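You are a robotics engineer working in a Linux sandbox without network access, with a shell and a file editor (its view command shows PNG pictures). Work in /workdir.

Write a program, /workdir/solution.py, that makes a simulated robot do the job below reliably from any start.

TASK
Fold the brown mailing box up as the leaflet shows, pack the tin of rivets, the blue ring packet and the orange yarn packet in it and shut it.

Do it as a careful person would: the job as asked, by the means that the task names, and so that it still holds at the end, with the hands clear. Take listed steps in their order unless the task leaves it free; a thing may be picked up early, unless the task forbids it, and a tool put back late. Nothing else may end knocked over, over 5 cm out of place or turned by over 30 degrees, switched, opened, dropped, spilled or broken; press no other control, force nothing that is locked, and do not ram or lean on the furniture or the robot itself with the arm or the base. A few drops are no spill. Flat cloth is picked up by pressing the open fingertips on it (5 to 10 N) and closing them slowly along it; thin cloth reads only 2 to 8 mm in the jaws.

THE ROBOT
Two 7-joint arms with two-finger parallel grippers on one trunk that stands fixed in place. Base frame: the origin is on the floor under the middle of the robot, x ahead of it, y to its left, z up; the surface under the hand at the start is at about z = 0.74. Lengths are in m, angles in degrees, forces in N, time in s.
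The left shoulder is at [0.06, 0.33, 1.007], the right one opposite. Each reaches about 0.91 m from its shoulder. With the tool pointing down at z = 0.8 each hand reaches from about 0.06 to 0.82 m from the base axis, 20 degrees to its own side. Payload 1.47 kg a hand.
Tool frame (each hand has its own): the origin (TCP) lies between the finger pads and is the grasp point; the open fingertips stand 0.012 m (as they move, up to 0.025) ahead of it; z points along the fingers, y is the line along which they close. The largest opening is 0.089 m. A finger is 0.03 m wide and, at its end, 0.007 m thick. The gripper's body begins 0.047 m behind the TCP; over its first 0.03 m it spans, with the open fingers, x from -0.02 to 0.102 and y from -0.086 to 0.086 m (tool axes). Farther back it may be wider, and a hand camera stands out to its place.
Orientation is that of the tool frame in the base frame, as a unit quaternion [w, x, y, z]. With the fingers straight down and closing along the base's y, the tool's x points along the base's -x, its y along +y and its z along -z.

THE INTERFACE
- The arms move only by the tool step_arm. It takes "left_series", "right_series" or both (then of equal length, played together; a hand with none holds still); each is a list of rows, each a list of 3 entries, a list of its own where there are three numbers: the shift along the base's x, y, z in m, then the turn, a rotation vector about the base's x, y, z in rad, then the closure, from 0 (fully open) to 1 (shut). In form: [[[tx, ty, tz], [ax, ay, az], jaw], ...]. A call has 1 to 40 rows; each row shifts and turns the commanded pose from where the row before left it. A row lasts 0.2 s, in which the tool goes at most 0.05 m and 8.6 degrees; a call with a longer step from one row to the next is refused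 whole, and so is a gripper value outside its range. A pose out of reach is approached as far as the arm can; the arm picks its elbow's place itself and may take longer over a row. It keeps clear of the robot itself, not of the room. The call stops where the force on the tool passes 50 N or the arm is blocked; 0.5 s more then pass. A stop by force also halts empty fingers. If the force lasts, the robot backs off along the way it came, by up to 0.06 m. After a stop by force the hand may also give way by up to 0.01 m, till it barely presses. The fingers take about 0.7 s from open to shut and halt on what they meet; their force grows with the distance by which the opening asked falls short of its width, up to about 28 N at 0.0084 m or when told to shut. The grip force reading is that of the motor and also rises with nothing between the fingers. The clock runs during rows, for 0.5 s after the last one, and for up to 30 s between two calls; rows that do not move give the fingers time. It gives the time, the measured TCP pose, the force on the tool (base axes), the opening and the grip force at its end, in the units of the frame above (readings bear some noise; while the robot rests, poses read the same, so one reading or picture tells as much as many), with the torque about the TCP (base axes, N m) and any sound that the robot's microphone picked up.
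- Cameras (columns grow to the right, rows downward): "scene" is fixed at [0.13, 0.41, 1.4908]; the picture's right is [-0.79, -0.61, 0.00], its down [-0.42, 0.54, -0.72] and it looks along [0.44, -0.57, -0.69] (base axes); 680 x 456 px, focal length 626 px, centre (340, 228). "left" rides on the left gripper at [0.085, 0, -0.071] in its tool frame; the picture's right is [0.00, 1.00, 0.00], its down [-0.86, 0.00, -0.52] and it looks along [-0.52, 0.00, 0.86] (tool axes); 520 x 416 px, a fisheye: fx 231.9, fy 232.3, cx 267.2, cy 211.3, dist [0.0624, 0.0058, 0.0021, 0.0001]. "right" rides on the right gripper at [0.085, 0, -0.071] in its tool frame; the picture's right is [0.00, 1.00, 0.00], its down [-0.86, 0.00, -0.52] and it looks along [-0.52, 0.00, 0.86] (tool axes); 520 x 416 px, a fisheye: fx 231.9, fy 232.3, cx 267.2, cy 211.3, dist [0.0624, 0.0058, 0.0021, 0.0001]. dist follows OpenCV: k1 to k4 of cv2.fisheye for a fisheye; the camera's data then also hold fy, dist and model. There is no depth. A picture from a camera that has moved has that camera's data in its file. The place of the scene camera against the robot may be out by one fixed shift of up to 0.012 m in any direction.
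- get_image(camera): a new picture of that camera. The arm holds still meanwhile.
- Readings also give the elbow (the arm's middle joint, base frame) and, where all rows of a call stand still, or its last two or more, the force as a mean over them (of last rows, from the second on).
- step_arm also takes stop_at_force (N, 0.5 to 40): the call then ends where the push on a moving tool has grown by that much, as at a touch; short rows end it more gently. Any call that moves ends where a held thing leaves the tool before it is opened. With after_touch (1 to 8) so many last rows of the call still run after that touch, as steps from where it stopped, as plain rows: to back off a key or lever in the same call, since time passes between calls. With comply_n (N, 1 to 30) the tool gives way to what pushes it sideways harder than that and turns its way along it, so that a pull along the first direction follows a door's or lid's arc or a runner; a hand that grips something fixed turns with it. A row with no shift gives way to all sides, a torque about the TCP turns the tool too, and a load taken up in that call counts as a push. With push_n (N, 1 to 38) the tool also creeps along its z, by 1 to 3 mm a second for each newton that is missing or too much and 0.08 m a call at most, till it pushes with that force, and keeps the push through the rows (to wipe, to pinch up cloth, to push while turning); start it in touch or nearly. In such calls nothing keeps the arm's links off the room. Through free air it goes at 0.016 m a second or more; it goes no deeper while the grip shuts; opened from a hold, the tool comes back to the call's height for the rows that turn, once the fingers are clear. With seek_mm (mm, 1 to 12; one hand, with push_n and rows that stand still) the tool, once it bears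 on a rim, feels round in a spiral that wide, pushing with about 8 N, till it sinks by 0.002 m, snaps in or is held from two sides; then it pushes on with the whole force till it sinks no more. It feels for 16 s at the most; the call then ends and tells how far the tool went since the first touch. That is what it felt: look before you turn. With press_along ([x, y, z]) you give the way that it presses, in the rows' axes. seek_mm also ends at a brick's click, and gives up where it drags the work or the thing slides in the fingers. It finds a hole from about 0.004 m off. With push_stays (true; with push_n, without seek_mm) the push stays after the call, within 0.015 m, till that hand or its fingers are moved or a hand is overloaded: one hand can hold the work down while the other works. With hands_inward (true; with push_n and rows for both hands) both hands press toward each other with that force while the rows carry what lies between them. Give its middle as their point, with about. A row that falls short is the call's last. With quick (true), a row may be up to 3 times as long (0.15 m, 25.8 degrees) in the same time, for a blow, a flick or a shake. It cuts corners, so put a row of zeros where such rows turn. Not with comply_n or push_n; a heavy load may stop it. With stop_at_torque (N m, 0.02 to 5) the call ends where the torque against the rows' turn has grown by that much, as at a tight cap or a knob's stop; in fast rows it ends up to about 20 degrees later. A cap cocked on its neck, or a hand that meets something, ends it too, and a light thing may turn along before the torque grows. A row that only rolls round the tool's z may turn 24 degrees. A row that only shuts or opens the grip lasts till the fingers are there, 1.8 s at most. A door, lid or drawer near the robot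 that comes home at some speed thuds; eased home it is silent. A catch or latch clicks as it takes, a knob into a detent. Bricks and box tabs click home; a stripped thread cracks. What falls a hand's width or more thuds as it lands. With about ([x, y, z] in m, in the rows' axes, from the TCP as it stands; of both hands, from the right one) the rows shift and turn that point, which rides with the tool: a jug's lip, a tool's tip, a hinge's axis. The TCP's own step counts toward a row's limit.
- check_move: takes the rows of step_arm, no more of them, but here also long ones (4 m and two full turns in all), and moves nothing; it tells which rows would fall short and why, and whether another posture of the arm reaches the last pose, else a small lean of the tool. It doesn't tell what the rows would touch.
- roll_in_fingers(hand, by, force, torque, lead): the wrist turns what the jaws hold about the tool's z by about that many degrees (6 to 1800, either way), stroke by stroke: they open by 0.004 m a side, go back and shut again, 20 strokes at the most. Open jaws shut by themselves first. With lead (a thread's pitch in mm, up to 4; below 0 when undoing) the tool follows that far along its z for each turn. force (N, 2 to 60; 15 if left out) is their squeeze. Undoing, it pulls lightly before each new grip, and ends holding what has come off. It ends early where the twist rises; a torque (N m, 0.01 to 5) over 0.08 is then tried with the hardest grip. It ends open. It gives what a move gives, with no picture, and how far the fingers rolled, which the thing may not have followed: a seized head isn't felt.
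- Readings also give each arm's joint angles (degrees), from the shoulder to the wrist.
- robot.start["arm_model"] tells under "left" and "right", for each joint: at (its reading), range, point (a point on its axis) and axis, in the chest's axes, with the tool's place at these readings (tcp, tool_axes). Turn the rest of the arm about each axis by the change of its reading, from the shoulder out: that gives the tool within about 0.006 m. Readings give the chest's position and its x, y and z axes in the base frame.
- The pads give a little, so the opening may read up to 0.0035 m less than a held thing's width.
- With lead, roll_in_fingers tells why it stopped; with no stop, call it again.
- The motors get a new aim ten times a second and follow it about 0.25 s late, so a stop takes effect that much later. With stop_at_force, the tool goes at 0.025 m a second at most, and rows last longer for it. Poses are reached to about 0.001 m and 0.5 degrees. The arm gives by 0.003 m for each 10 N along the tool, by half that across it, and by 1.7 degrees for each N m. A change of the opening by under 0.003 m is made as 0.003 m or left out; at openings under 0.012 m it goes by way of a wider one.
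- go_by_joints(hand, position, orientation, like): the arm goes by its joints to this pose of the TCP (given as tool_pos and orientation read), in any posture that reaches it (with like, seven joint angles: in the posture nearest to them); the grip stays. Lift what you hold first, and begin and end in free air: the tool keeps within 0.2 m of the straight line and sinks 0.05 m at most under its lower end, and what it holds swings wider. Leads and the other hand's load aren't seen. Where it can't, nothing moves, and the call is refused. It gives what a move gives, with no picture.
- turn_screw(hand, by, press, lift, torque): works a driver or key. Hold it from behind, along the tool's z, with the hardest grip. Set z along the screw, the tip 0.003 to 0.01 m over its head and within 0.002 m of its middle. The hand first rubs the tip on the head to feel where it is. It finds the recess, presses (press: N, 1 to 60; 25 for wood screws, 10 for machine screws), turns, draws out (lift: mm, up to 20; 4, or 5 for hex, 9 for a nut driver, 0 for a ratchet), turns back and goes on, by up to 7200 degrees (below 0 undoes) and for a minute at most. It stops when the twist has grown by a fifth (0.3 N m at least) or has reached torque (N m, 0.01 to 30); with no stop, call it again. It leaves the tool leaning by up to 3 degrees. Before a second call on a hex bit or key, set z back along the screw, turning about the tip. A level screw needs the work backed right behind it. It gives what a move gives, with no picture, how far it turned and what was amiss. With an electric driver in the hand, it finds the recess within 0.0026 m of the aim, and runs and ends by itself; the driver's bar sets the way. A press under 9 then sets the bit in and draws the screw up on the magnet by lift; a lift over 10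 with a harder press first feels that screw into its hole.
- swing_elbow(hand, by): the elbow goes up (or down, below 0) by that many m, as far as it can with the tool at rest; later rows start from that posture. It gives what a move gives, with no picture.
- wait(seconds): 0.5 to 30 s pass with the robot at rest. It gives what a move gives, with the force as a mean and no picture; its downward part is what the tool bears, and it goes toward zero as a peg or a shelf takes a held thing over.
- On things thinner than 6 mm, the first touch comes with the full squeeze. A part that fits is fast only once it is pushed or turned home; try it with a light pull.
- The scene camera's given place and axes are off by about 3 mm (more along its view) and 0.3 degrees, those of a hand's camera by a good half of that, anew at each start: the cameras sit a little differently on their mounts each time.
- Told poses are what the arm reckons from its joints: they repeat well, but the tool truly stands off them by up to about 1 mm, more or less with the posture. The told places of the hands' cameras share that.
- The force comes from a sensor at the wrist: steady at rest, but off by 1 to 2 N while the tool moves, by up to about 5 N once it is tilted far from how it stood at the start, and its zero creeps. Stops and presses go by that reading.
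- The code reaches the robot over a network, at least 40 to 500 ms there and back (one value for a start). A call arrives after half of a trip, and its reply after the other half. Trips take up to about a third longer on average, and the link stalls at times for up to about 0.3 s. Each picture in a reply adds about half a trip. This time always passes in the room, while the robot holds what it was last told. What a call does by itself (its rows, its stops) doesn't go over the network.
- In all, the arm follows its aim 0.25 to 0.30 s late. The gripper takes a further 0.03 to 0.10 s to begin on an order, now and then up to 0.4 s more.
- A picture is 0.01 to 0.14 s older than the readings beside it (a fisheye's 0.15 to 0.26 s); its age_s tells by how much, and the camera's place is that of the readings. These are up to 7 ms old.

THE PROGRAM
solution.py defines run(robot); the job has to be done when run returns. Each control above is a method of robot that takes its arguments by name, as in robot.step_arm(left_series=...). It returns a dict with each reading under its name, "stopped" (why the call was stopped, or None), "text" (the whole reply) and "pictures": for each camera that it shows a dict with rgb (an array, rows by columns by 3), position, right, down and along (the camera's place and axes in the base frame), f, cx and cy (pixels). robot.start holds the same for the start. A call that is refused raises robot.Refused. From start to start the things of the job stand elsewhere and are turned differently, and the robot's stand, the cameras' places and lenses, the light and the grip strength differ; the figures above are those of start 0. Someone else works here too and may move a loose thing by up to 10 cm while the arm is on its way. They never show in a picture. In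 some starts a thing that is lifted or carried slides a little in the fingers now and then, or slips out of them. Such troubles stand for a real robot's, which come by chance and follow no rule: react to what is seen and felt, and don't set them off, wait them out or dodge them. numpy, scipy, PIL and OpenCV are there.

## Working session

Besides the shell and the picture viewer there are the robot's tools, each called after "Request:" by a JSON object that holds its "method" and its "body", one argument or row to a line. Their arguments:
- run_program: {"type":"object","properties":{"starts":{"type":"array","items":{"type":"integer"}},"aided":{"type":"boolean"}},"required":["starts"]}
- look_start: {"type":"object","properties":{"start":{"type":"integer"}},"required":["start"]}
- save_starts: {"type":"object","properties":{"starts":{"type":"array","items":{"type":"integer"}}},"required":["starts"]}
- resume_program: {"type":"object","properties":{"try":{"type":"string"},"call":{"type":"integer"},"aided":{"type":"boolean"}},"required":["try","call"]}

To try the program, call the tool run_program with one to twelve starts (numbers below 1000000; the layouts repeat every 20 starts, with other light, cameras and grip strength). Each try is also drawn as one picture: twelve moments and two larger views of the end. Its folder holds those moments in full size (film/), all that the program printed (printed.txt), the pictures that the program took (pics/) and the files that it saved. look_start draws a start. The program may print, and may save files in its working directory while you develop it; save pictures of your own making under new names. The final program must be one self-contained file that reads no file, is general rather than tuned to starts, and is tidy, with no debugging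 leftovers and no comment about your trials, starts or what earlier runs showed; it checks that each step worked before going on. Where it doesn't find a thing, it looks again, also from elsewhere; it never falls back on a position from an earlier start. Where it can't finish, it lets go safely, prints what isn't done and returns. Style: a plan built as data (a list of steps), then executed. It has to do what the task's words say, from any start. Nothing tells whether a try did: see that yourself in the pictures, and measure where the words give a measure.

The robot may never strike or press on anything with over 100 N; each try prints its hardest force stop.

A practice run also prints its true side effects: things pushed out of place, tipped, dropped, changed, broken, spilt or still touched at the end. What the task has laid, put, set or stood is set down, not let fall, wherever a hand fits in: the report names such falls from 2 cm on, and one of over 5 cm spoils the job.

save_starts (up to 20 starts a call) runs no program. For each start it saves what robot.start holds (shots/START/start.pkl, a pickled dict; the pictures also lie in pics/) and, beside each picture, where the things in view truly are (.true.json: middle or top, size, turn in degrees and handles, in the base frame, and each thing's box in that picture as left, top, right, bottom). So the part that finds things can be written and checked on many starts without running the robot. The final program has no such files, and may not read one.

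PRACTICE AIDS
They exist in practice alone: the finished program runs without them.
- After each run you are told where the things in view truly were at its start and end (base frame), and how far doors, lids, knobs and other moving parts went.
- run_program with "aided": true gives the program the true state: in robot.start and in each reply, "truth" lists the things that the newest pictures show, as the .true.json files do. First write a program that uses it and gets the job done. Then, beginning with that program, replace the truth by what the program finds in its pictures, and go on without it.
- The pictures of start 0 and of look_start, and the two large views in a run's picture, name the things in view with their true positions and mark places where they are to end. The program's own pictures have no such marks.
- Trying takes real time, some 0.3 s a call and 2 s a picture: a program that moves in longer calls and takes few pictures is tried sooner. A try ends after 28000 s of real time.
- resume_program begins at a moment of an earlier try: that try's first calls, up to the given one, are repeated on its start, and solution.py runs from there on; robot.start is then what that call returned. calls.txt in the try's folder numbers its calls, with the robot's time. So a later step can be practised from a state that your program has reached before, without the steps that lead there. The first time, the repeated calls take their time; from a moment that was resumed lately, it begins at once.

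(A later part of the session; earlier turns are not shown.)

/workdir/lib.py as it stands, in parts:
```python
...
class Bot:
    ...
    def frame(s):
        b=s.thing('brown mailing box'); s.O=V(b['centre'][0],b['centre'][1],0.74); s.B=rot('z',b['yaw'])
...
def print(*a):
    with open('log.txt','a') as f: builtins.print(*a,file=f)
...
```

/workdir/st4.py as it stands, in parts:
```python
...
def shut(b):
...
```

View /workdir/v/a.png

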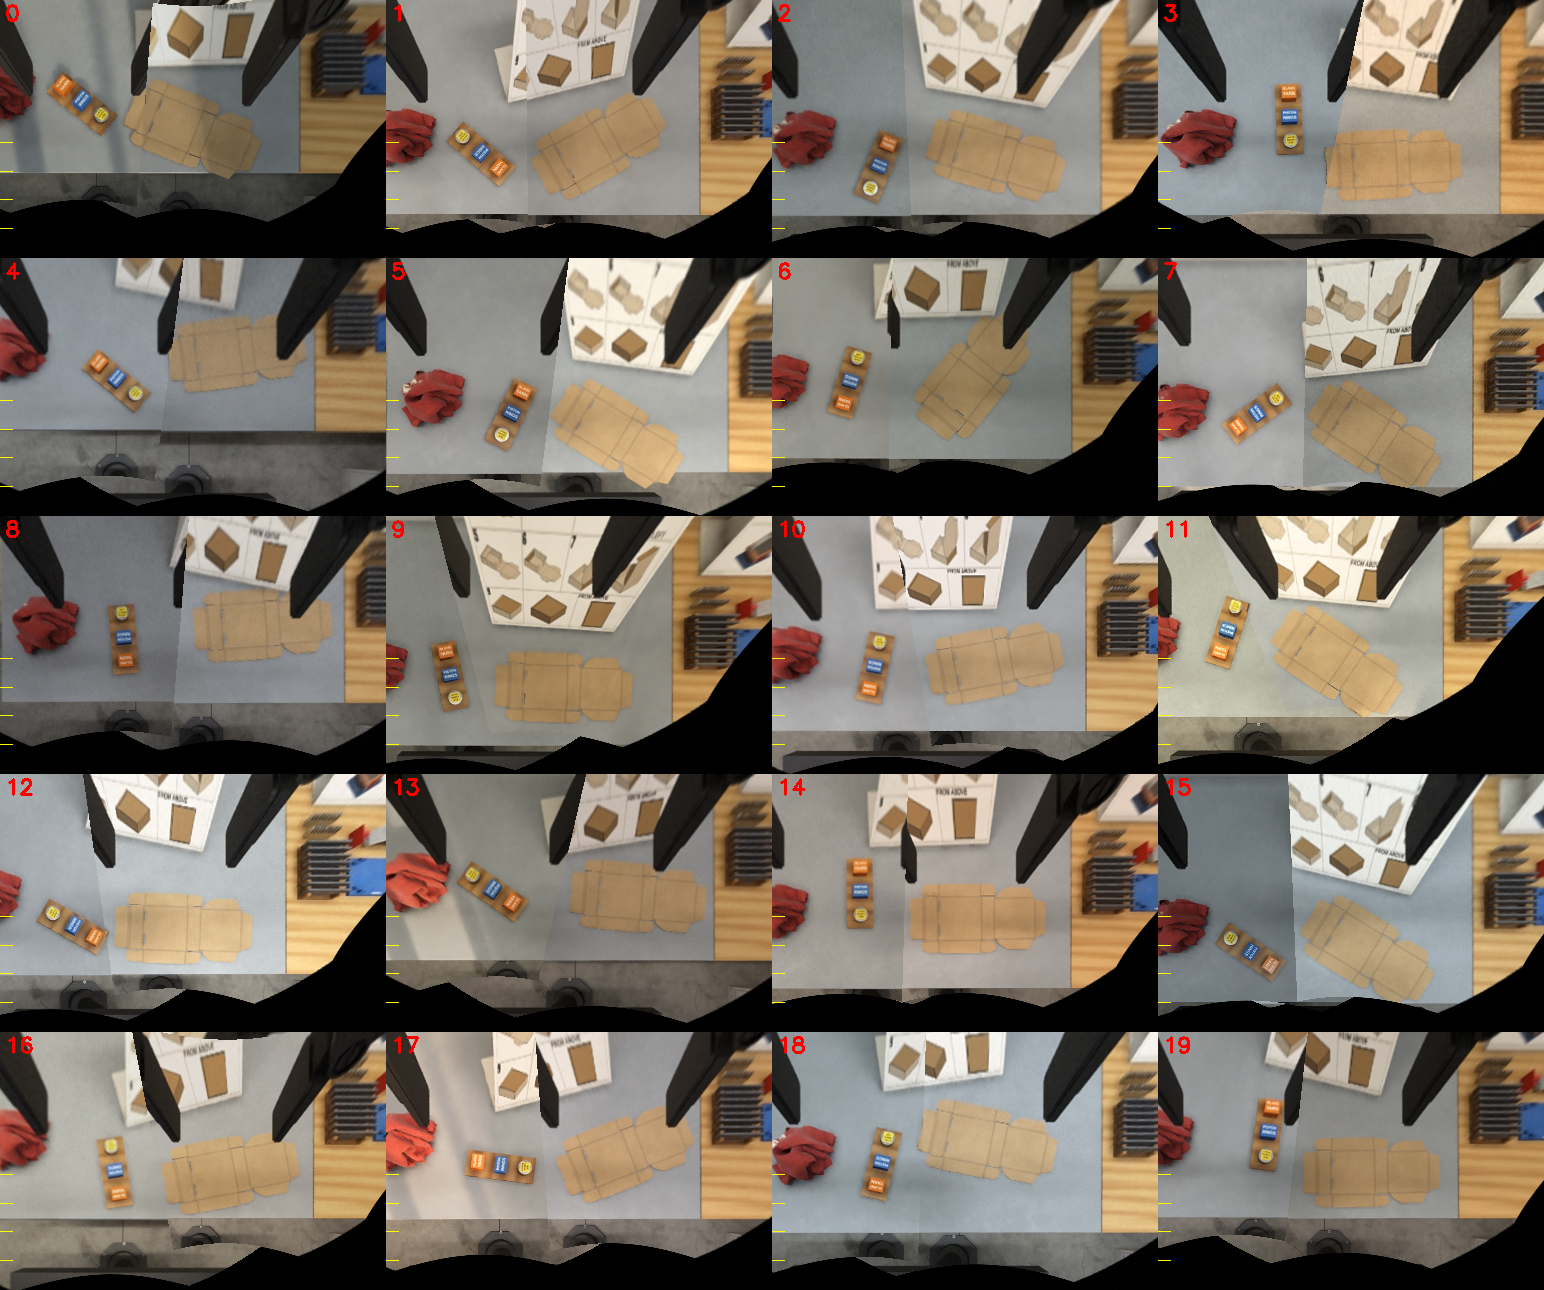

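```bash
mkdir -p /workdir/src; cd /workdir
cat > src/a_geometry.py <<'EOF'
import re
from functools import lru_cache

import cv2
import numpy as np
from scipy.optimize import minimize
from scipy.spatial.transform import Rotation

# Lengths are in mm and angles in degrees. Heights count from the table's top.
TABLE_Z = 740.0
HANDS = ("left", "right")
OTHER = {"left": "right", "right": "left"}
UP = np.array([0.0, 0.0, 1.0])


class Setback(Exception):
    """A step did not go as meant; it may be tried again."""


# ---------------------------------------------------------------- geometry

def vec(*values):
    return np.array(values, float)


def level(azimuth):
    """The level unit vector at this azimuth."""
    return vec(np.cos(np.radians(azimuth)), np.sin(np.radians(azimuth)), 0)


def turn(axis, angle):
    x, y, z = np.asarray(axis, float) / np.linalg.norm(axis)
    k = np.array([[0, -z, y], [z, 0, -x], [-y, x, 0]])
    return np.eye(3) + np.sin(np.radians(angle)) * k + (1 - np.cos(np.radians(angle))) * k @ k


def wrap(angle):
    return (angle + 180) % 360 - 180


def from_robot(position):
    return np.asarray(position, float) * 1000 - TABLE_Z * UP


def to_robot(point):
    return [float(v) for v in (point + TABLE_Z * UP) / 1000]


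def pointing_down(camera, lean=0, toward=0):
    """Tool axes: fingers down, the camera at one azimuth, the hand leaning toward another."""
    return turn(level(toward + 90), lean) @ turn(UP, camera - 180) @ np.diag([-1.0, 1.0, -1.0])


def tip_reach(gap):
    """How far the fingertips stand ahead of the TCP at this opening."""
    return float(np.interp(gap, (0, 22, 44, 58, 75, 89), (24.3, 24.8, 23.3, 21, 17.2, 12.3)))


def hand_balls(gap):
    """The hand and wrist as rows of x, y, z and radius in the tool's frame."""
    tip = tip_reach(gap)
    balls = [(0, 0, -72, 27), (0, 0, -165, 42), (0, 0, -200, 44), (0, 0, -240, 48), (0, 0, -280, 55),
             (90, 0, -80, 22), (65, 0, -103, 9), (48, 0, -115, 9)]
    for s in (-1, 1):
        for x in (-10, 0, 10):
            balls += [(x, s * (gap / 2 + 3), tip - 5, 6)]
            balls += [(0.8 * x, s * (gap / 2 + 6), tip - back, 8) for back in (16, 28)]
        link = np.linspace((0, s * (gap / 2 + 9), tip - 42), (0, s * (44 + 0.36 * gap), -47 - 0.24 * gap), 4)
        balls += [(*point, 13) for point in link]
        balls += [(0, s * 28, -72, 27), (0, s * 22, -100, 33), (0, s * 16, -130, 37)]
    return np.array(balls, float)


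# ---------------------------------------------------------------- the box
# Its frame lies under the middle of the floor: y points to the lid, x to the near side.

NEAR, BACK, FAR, FRONT = 0, 90, 180, 270
CARD = 3.0


def symmetric(*half):
    return list(half) + [(-x, y) for x, y in half]


def flipped(outline):
    return [(-x, y) for x, y in outline]


SIDE = [(76.5, -73.5), (121.5, -73.5), (121.5, 73.5), (76.5, 73.5)]
FRONT_EAR = [(80, -73.5), (120, -73.5), (120, -113), (110, -131), (80, -131)]
BACK_EAR = [(80, 73.5), (119, 73.5), (119, 106), (109, 126), (80, 126)]
WING = [(71, 128), (73, 128), (85, 135), (100, 152), (109.5, 168), (109.5, 244), (73, 258), (71, 258)]

# name: (the panel it hangs on, the way it lies from its crease, the crease's offset, its flat outline)
PANELS = {
    "floor": (None, 0, 0, symmetric((76.5, -76.5), (76.5, 76.5))),
    "near side": ("floor", NEAR, 76.5, SIDE),
    "far side": ("floor", FAR, 76.5, flipped(SIDE)),
    "near front ear": ("near side", FRONT, 73.5, FRONT_EAR),
    "far front ear": ("far side", FRONT, 73.5, flipped(FRONT_EAR)),
    "near back ear": ("near side", BACK, 73.5, BACK_EAR),
    "far back ear": ("far side", BACK, 73.5, flipped(BACK_EAR)),
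    "front wall": ("floor", FRONT, 76.5, symmetric((77, -76.5), (77, -121.5))),
    "wall top": ("front wall", FRONT, 121.5, symmetric((74, -121.5), (74, -128))),
    "inner wall": ("wall top", FRONT, 128, symmetric((73.5, -128), (71, -171), (60, -172.5))),
    "back wall": ("floor", BACK, 76.5, symmetric((77, 76.5), (77, 122))),
    "lid": ("back wall", BACK, 122, symmetric((73, 122), (73, 264))),
    "near wing": ("lid", NEAR, 71, WING),
    "far wing": ("lid", FAR, 71, flipped(WING)),
    "flap": ("lid", BACK, 264, symmetric((67, 264), (67, 283), (56, 301))),
}
SLABS = {name: np.array([(x, y, z) for x, y in panel[3] for z in (0, CARD)], float)
         for name, panel in PANELS.items()}


@lru_cache(maxsize=4096)
def crease(way, offset, angle):
    """The rigid motion that folds a panel up about its crease."""
    motion = np.eye(4)
    hinge = level(way) * offset + UP * CARD / 2
    motion[:3, :3] = turn(level(way - 90), angle)
    motion[:3, 3] = hinge - motion[:3, :3] @ hinge
    return motion


def tipped(point, tilt):
    """Where a point of the tray is when the tray is tipped up about the back wall's crease."""
    return (crease(BACK, 76.5, -tilt) @ np.append(point, 1))[:3]


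class Box(dict):
    """The box's place (x, y, yaw), the tray's tilt and the angle of each crease."""

    def __missing__(self, key):
        return 0.0

    def but(self, changes):
        return Box({**self, **changes})

    @property
    def axes(self):
        return turn(UP, self["yaw"])

    @property
    def origin(self):
        return vec(self["x"], self["y"], 0)

    def world(self, point):
        return self.origin + np.asarray(point, float) @ self.axes.T

    def local(self, point):
        return (point - self.origin) @ self.axes

    def slabs(self):
        """The corners of every panel, in the world."""
        root = np.eye(4)
        root[:3, :3], root[:3, 3] = self.axes, self.origin
        frames = {None: root @ crease(BACK, 76.5, -self["tilt"])}
        corners = []
        for name, (parent, way, offset, _) in PANELS.items():
            angle = self[name] + (self["tilt"] if name == "back wall" else 0)
            frames[name] = frames[parent] @ crease(way, offset, angle)
            corners.append(SLABS[name] @ frames[name][:3, :3].T + frames[name][:3, 3])
        return corners

EOF
cat > src/b_vision.py <<'EOF'

# ---------------------------------------------------------------- seeing

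def project(picture, points):
    """Pixels of world points in a hand camera's fisheye picture."""
    rays = points - from_robot(picture["position"])
    x, y, z = (rays @ np.asarray(picture[axis]) for axis in ("right", "down", "along"))
    radius = np.maximum(np.hypot(x, y), 1e-9)
    theta = np.arctan2(radius, z)
    scale = theta * np.polyval([*picture["dist"][::-1], 1], theta ** 2) / radius
    return np.stack([picture["cx"] + picture["f"] * x * scale,
                     picture["cy"] + picture["fy"] * y * scale], -1).astype(np.float32)


class Shot:
    """A hand camera's picture, balanced to a grey table, and where the robot doesn't hide it."""

    def __init__(self, picture, balls):
        self.picture = picture
        self.eye = from_robot(picture["position"])
        rgb = cv2.GaussianBlur(picture["rgb"].astype(np.float32), (0, 0), 0.6) + 4
        rows, columns = np.indices(rgb.shape[:2])
        clear = (np.hypot(columns - picture["cx"], rows - picture["cy"]) < 255) & (rows < 335)
        clear = clear.astype(np.uint8)
        spans = np.linalg.norm(balls[:, :3] - self.eye, axis=1)
        for ball, span, pixel in zip(balls, spans, project(picture, balls[:, :3])):
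            if ball[3] < 0.3 * span or span > 130:
                radius = picture["f"] * np.arcsin(min(1.0, (1.1 * ball[3] + 2) / span))
                cv2.circle(clear, (int(pixel[0]), int(pixel[1])), int(radius), 0, -1)
        self.clear = clear
        seen = rgb[clear > 0]
        seen = seen[seen.min(1) > 0.6 * np.median(seen.min(1))]
        warmth = np.log(seen[:, 0] / seen[:, 2])
        grey = np.median(seen[np.abs(warmth - np.percentile(warmth, 20)) < 0.08], 0)
        self.rgb = (rgb / grey).astype(np.float32)


class Plan:
    """A shot laid out on a level plane, as a map seen from above."""

    def __init__(self, shot, low, high, step, height=0.0):
        self.shot, self.low, self.step, self.height = shot, np.asarray(low, float)[:2], step, height
        x, y = np.meshgrid(np.arange(low[0], high[0], step), np.arange(low[1], high[1], step))
        self.points = np.dstack([x, y, np.full_like(x, height)])
        pixels = project(shot.picture, self.points)
        self.rgb = cv2.remap(shot.rgb, pixels, None, cv2.INTER_LINEAR, borderValue=(1, 1, 1))
        self.seen = cv2.remap(shot.clear, pixels, None, cv2.INTER_NEAREST) > 0
        self.warmth = np.log(self.rgb[..., 0] / self.rgb[..., 2])
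        lit = np.clip((self.rgb[..., 0] - 0.1) / 0.1, 0, 1)
        self.brown = (np.clip((self.warmth - 0.36) / 0.2, -1, 1) * lit * self.seen).astype(np.float32)

    def cast(self, points):
        """The map's pixels behind world points, as the camera sees them."""
        eye = self.shot.eye
        stretch = (eye[2] - self.height) / np.maximum(eye[2] - points[:, 2:], 20)
        return (eye[:2] + (points[:, :2] - eye[:2]) * stretch - self.low) / self.step

    def cover(self, solids):
        """The outline of convex solids as a mask from 0 to 255."""
        mask = np.zeros(self.seen.shape, np.uint8)
        for solid in solids:
            hull = cv2.convexHull((self.cast(solid) * 16).astype(np.int32))
            cv2.fillConvexPoly(mask, hull, 255, cv2.LINE_AA, 4)
        return mask

    def score(self, solids):
        """Brown less grey area within the outline."""
        return float(np.vdot(self.cover(solids).astype(np.float32), self.brown)) * self.step ** 2 / 255


def plans_round(box, shots, margin, step):
    plans = []
    for shot in shots:
        corners = np.vstack(box.slabs())
        stretch = shot.eye[2] / np.maximum(shot.eye[2] - corners[:, 2:], 0.4 * shot.eye[2])
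        shadow = shot.eye[:2] + (corners[:, :2] - shot.eye[:2]) * stretch
        plans.append(Plan(shot, shadow.min(0) - margin, shadow.max(0) + margin, step))
    return plans


def fit(box, plans, names, stride):
    """The box with these values changed so that its outline best holds the brown card."""
    start = np.array([box[name] for name in names])
    units = stride * np.array([{"x": 1, "y": 1, "yaw": 0.4}.get(name, 2) for name in names])

    def guess(change):
        return box.but(dict(zip(names, start + change * units)))

    def cost(change):
        slabs = guess(change).slabs()
        return 0.05 * change @ change - sum(plan.score(slabs) for plan in plans)

    simplex = np.vstack([np.zeros(len(names)), np.eye(len(names))])
    best = minimize(cost, simplex[0], method="Nelder-Mead",
                    options={"initial_simplex": simplex, "xatol": 0.04, "fatol": 1e9, "maxfev": 600})
    return guess(best.x)


def scan(box, plans, name, angles):
    """The box with the angle, of these, that suits the pictures best."""
    guesses = [box.but({name: float(angle)}) for angle in angles]
    return max(guesses, key=lambda guess: sum(plan.score(guess.slabs()) for plan in plans))


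def agreement(box, plans):
    """The share of the outline's rim that is brown within and not brown without."""
    good = total = 0.0
    for plan in plans:
        inside = (plan.cover(box.slabs()) > 127).astype(np.uint8)
        for side, sign in ((inside, 1), (1 - inside, -1)):
            depth = cv2.distanceTransform(side, cv2.DIST_L2, 3) * plan.step
            rim = plan.brown[(depth > 3) & (depth < 9)] * sign
            good, total = good + (rim > 0.2).sum(), total + (np.abs(rim) > 0.2).sum()
    return good / total if total * plans[0].step ** 2 > 3000 else 0.0


def search(box, shots, yaws):
    """The place on the whole table that suits a box of this shape best."""
    step, half = 4.0, 340
    plans = [Plan(shot, (-150, -1050), (1200, 750), step) for shot in shots]
    brown = sum(plan.brown for plan in plans) / np.maximum(sum(plan.seen for plan in plans), 1)
    stencil = Plan(shots[0], box.origin - half, box.origin + half, step)
    best = (-np.inf, box)
    for yaw in yaws:
        inside = stencil.cover(box.but({"yaw": yaw}).slabs()).astype(np.float32) / 255
        rim = cv2.dilate(inside, np.ones((11, 11))) - inside
        match = cv2.matchTemplate(brown.astype(np.float32), inside - 2 * rim, cv2.TM_CCORR)
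        _, value, _, corner = cv2.minMaxLoc(match)
        x, y = plans[0].low + np.array(corner) * step + half
        if value > best[0]:
            best = (value, box.but({"x": x, "y": y, "yaw": yaw}))
    return best[1]

EOF
cat > vt.py <<'EOF'
import json,glob,pickle,time,sys
from PIL import Image
for f in ('a_geometry','b_vision'): exec(open('/workdir/src/%s.py'%f).read())
np.set_printoptions(suppress=True,linewidth=200,precision=2)
def load(i): return pickle.load(open(f'/workdir/shots/{i}/start.pkl','rb'))
def truth(i):
    T={}
    for f in glob.glob('/workdir/shots/%d/pics/*.true.json'%i):
        for t in json.load(open(f))['things']: T[t['name']]=t
    return T
PIV={'right side':(76.5,0),'left side':(-76.5,0),'front wall':(0,-76.5),'back wall':(0,76.5),'wall top':(0,-121.5),'inner wall':(0,-128),'lid':(0,122),'lid flap':(0,264)}
def true_pose(T):
    A=[(0,0)];B=[np.array(T['brown mailing box']['centre'][:2])*1000]
    for n,p in PIV.items():
        t=T.get('brown mailing box '+n)
        if t: A.append(p);B.append(np.array(t['pivot'][:2])*1000)
    A=np.array(A,float);B=np.array(B); a=A-A.mean(0); b=B-B.mean(0)
    yaw=np.degrees(np.arctan2((a[:,0]*b[:,1]-a[:,1]*b[:,0]).sum(),(a*b).sum()))
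    o=B.mean(0)-turn(UP,yaw)[:2,:2]@A.mean(0); return o[0],o[1],yaw%360
def balls_of(r):
    out=[]
    for h in HANDS:
        q=r[h+'_orientation']; R=Rotation.from_quat([*q[1:],q[0]]).as_matrix(); B=hand_balls(r[h+'_finger_gap']*1000)
        B[:,:3]=B[:,:3]@R.T+from_robot(r[h+'_tool_pos']); out.append(B)
    return np.vstack(out)
def draw(plan,box=None):
    im=np.clip(plan.rgb*140,0,255).astype(np.uint8); im[~plan.seen]//=3
    if box is not None:
        cs,_=cv2.findContours((plan.cover(box.slabs())>127).astype(np.uint8),cv2.RETR_LIST,cv2.CHAIN_APPROX_NONE); cv2.drawContours(im,cs,-1,(0,255,0),1)
    return np.ascontiguousarray(im.transpose(1,0,2)[::-1,::-1])
def montage(ims,cols):
    h=max(i.shape[0] for i in ims); w=max(i.shape[1] for i in ims); M=np.zeros(((len(ims)+cols-1)//cols*h,cols*w,3),np.uint8)
    for k,i in enumerate(ims): M[k//cols*h:k//cols*h+i.shape[0],k%cols*w:k%cols*w+i.shape[1]]=i
    return M
def save(ims,cols,name='a'): Image.fromarray(montage(ims,cols)).save('/workdir/v/%s.png'%name)
EOF
cat > t1.py <<'EOF'
exec(open('vt.py').read())
ims=[]
for i in range(20):
    S=load(i); tp=true_pose(truth(i)); t0=time.time()
    shots=[Shot(S['pictures'][h],balls_of(S)) for h in ('right','left')]
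    b=search(Box(x=500,y=-200),shots,range(0,360,5)); t1=time.time()
    b=fit(b,plans_round(b,shots[:1],40,2),('x','y','yaw'),5)
    P=plans_round(b,shots[:1],15,0.8); b=fit(b,P,('x','y','yaw'),1)
    print(i,np.array([b['x']-tp[0],b['y']-tp[1],wrap(b['yaw']-tp[2])]),'%.2f'%agreement(b,P),'%.1f %.1f'%(t1-t0,time.time()-t1))
    if i in (0,8,9,14): ims.append(draw(P[0],b))
save(ims,2)
EOF
python3 t1.py
```

```text
0 [-2.11  2.32 -0.22] 0.99 1.1 0.3
1 [-2.95  0.94 -0.04] 0.97 1.0 0.3
2 [-0.86 -0.59  0.1 ] 0.98 0.9 0.3
3 [ 0.56  0.25 -0.06] 0.93 1.2 0.2
4 [-1.32 -1.    0.42] 0.93 0.9 0.2
5 [-0.22 -0.31 -0.1 ] 0.95 1.2 0.4
6 [-1.9   0.24 -0.12] 0.99 0.9 0.2
7 [-1.16 -1.15 -0.21] 0.99 0.8 0.5
8 [-1.59 -3.16  0.47] 0.98 1.0 0.2
9 [ 1.09 -0.43 -0.08] 0.99 0.9 0.2
10 [-3.24 -0.08 -0.03] 0.92 0.8 0.2
11 [-1.47  0.01 -0.58] 0.98 0.8 0.3
12 [-0.03 -0.72  0.14] 0.98 0.8 0.2
13 [-1.98 -0.14  0.02] 0.86 0.8 0.2
14 [-1.43  0.07 -0.1 ] 0.90 0.8 0.2
15 [-2.53 -0.22 -0.12] 0.99 1.3 0.3
16 [-1.48 -0.64  0.21] 0.87 1.0 0.2
17 [-4.19 -2.39  0.29] 0.89 0.8 0.2
18 [ 0.86 -1.99 -0.04] 0.98 1.2 0.4
19 [-1.71 -1.84 -0.12] 0.94 1.3 0.2
```

View /workdir/v/a.png

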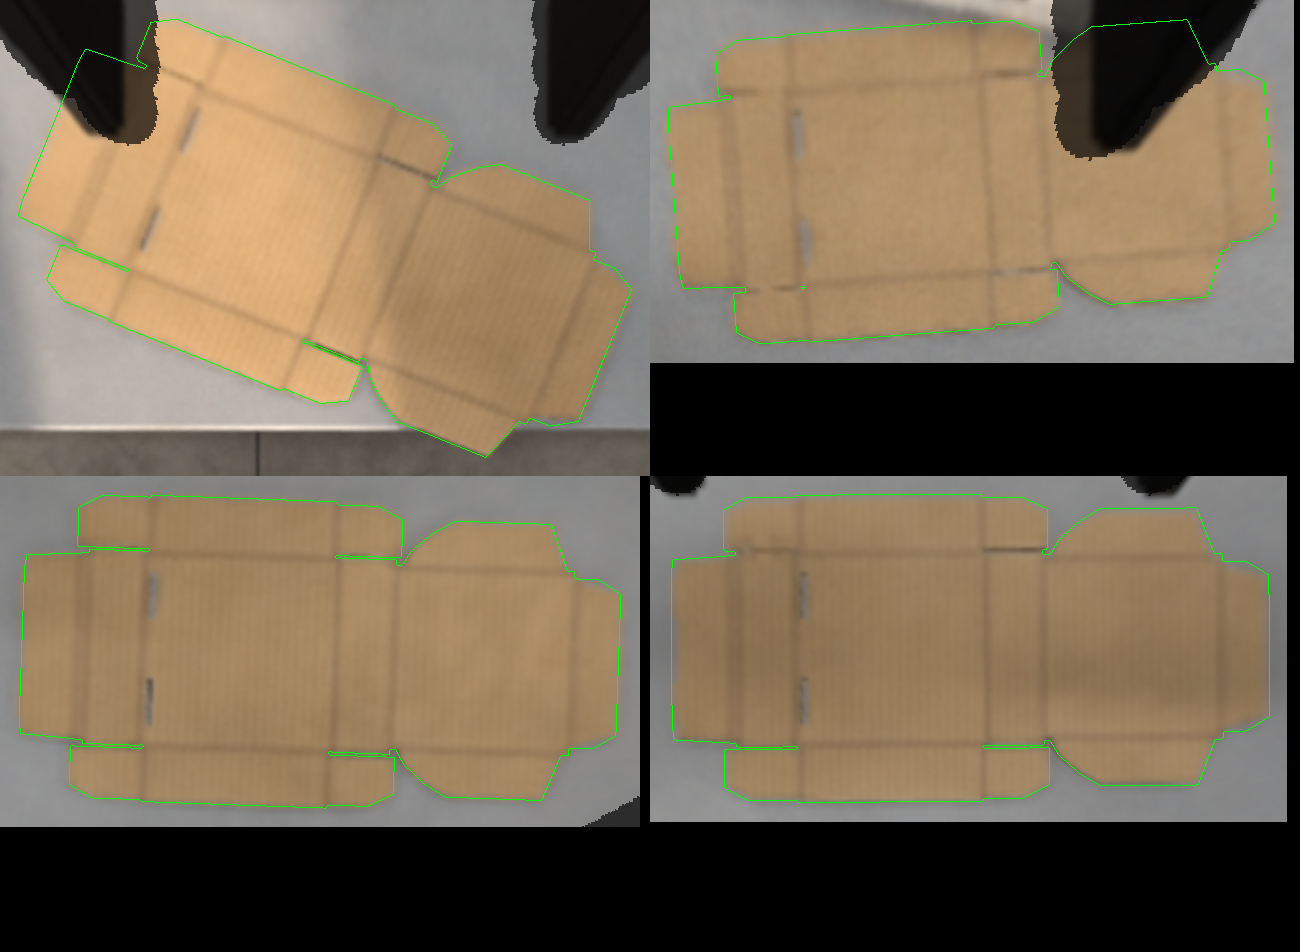

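```bash
cd /workdir; ls; ls src; cat src/a_geometry.py
```

```text
dev.py
e1.py
geo.py
last.sh
lib.py
mk.sh
pics
runs
shots
show.py
solution.py
src
st1.py
st2.py
st3.py
st4.py
start0
survey.py
t1.py
tools_m.py
v
vt.py
a_geometry.py
b_vision.py
import re
from functools import lru_cache

import cv2
import numpy as np
from scipy.optimize import minimize
from scipy.spatial.transform import Rotation

# Lengths are in mm and angles in degrees. Heights count from the table's top.
TABLE_Z = 740.0
HANDS = ("left", "right")
OTHER = {"left": "right", "right": "left"}
UP = np.array([0.0, 0.0, 1.0])


class Setback(Exception):
    """A step did not go as meant; it may be tried again."""


# ---------------------------------------------------------------- geometry

def vec(*values):
    return np.array(values, float)


def level(azimuth):
    """The level unit vector at this azimuth."""
    return vec(np.cos(np.radians(azimuth)), np.sin(np.radians(azimuth)), 0)


def turn(axis, angle):
    x, y, z = np.asarray(axis, float) / np.linalg.norm(axis)
    k = np.array([[0, -z, y], [z, 0, -x], [-y, x, 0]])
    return np.eye(3) + np.sin(np.radians(angle)) * k + (1 - np.cos(np.radians(angle))) * k @ k


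def wrap(angle):
    return (angle + 180) % 360 - 180


def from_robot(position):
    return np.asarray(position, float) * 1000 - TABLE_Z * UP


def to_robot(point):
    return [float(v) for v in (point + TABLE_Z * UP) / 1000]


def pointing_down(camera, lean=0, toward=0):
    """Tool axes: fingers down, the camera at one azimuth, the hand leaning toward another."""
    return turn(level(toward + 90), lean) @ turn(UP, camera - 180) @ np.diag([-1.0, 1.0, -1.0])


def tip_reach(gap):
    """How far the fingertips stand ahead of the TCP at this opening."""
    return float(np.interp(gap, (0, 22, 44, 58, 75, 89), (24.3, 24.8, 23.3, 21, 17.2, 12.3)))


def hand_balls(gap):
    """The hand and wrist as rows of x, y, z and radius in the tool's frame."""
    tip = tip_reach(gap)
    balls = [(0, 0, -72, 27), (0, 0, -165, 42), (0, 0, -200, 44), (0, 0, -240, 48), (0, 0, -280, 55),
             (90, 0, -80, 22), (65, 0, -103, 9), (48, 0, -115, 9)]
    for s in (-1, 1):
        for x in (-10, 0, 10):
            balls += [(x, s * (gap / 2 + 3), tip - 5, 6)]
            balls += [(0.8 * x, s * (gap / 2 + 6), tip - back, 8) for back in (16, 28)]
        link = np.linspace((0, s * (gap / 2 + 9), tip - 42), (0, s * (44 + 0.36 * gap), -47 - 0.24 * gap), 4)
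        balls += [(*point, 13) for point in link]
        balls += [(0, s * 28, -72, 27), (0, s * 22, -100, 33), (0, s * 16, -130, 37)]
    return np.array(balls, float)


# ---------------------------------------------------------------- the box
# Its frame lies under the middle of the floor: y points to the lid, x to the near side.

NEAR, BACK, FAR, FRONT = 0, 90, 180, 270
CARD = 3.0


def symmetric(*half):
    return list(half) + [(-x, y) for x, y in half]


def flipped(outline):
    return [(-x, y) for x, y in outline]


SIDE = [(76.5, -73.5), (121.5, -73.5), (121.5, 73.5), (76.5, 73.5)]
FRONT_EAR = [(80, -73.5), (120, -73.5), (120, -113), (110, -131), (80, -131)]
BACK_EAR = [(80, 73.5), (119, 73.5), (119, 106), (109, 126), (80, 126)]
WING = [(71, 128), (73, 128), (85, 135), (100, 152), (109.5, 168), (109.5, 244), (73, 258), (71, 258)]

# name: (the panel it hangs on, the way it lies from its crease, the crease's offset, its flat outline)
PANELS = {
    "floor": (None, 0, 0, symmetric((76.5, -76.5), (76.5, 76.5))),
    "near side": ("floor", NEAR, 76.5, SIDE),
    "far side": ("floor", FAR, 76.5, flipped(SIDE)),
    "near front ear": ("near side", FRONT, 73.5, FRONT_EAR),
    "far front ear": ("far side", FRONT, 73.5, flipped(FRONT_EAR)),
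    "near back ear": ("near side", BACK, 73.5, BACK_EAR),
    "far back ear": ("far side", BACK, 73.5, flipped(BACK_EAR)),
    "front wall": ("floor", FRONT, 76.5, symmetric((77, -76.5), (77, -121.5))),
    "wall top": ("front wall", FRONT, 121.5, symmetric((74, -121.5), (74, -128))),
    "inner wall": ("wall top", FRONT, 128, symmetric((73.5, -128), (71, -171), (60, -172.5))),
    "back wall": ("floor", BACK, 76.5, symmetric((77, 76.5), (77, 122))),
    "lid": ("back wall", BACK, 122, symmetric((73, 122), (73, 264))),
    "near wing": ("lid", NEAR, 71, WING),
    "far wing": ("lid", FAR, 71, flipped(WING)),
    "flap": ("lid", BACK, 264, symmetric((67, 264), (67, 283), (56, 301))),
}
SLABS = {name: np.array([(x, y, z) for x, y in panel[3] for z in (0, CARD)], float)
         for name, panel in PANELS.items()}


@lru_cache(maxsize=4096)
def crease(way, offset, angle):
    """The rigid motion that folds a panel up about its crease."""
    motion = np.eye(4)
    hinge = level(way) * offset + UP * CARD / 2
    motion[:3, :3] = turn(level(way - 90), angle)
    motion[:3, 3] = hinge - motion[:3, :3] @ hinge
    return motion


def tipped(point, tilt):
    """Where a point of the tray is when the tray is tipped up about the back wall's crease."""
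    return (crease(BACK, 76.5, -tilt) @ np.append(point, 1))[:3]


class Box(dict):
    """The box's place (x, y, yaw), the tray's tilt and the angle of each crease."""

    def __missing__(self, key):
        return 0.0

    def but(self, changes):
        return Box({**self, **changes})

    @property
    def axes(self):
        return turn(UP, self["yaw"])

    @property
    def origin(self):
        return vec(self["x"], self["y"], 0)

    def world(self, point):
        return self.origin + np.asarray(point, float) @ self.axes.T

    def local(self, point):
        return (point - self.origin) @ self.axes

    def slabs(self):
        """The corners of every panel, in the world."""
        root = np.eye(4)
        root[:3, :3], root[:3, 3] = self.axes, self.origin
        frames = {None: root @ crease(BACK, 76.5, -self["tilt"])}
        corners = []
        for name, (parent, way, offset, _) in PANELS.items():
            angle = self[name] + (self["tilt"] if name == "back wall" else 0)
            frames[name] = frames[parent] @ crease(way, offset, angle)
            corners.append(SLABS[name] @ frames[name][:3, :3].T + frames[name][:3, 3])
        return corners
```

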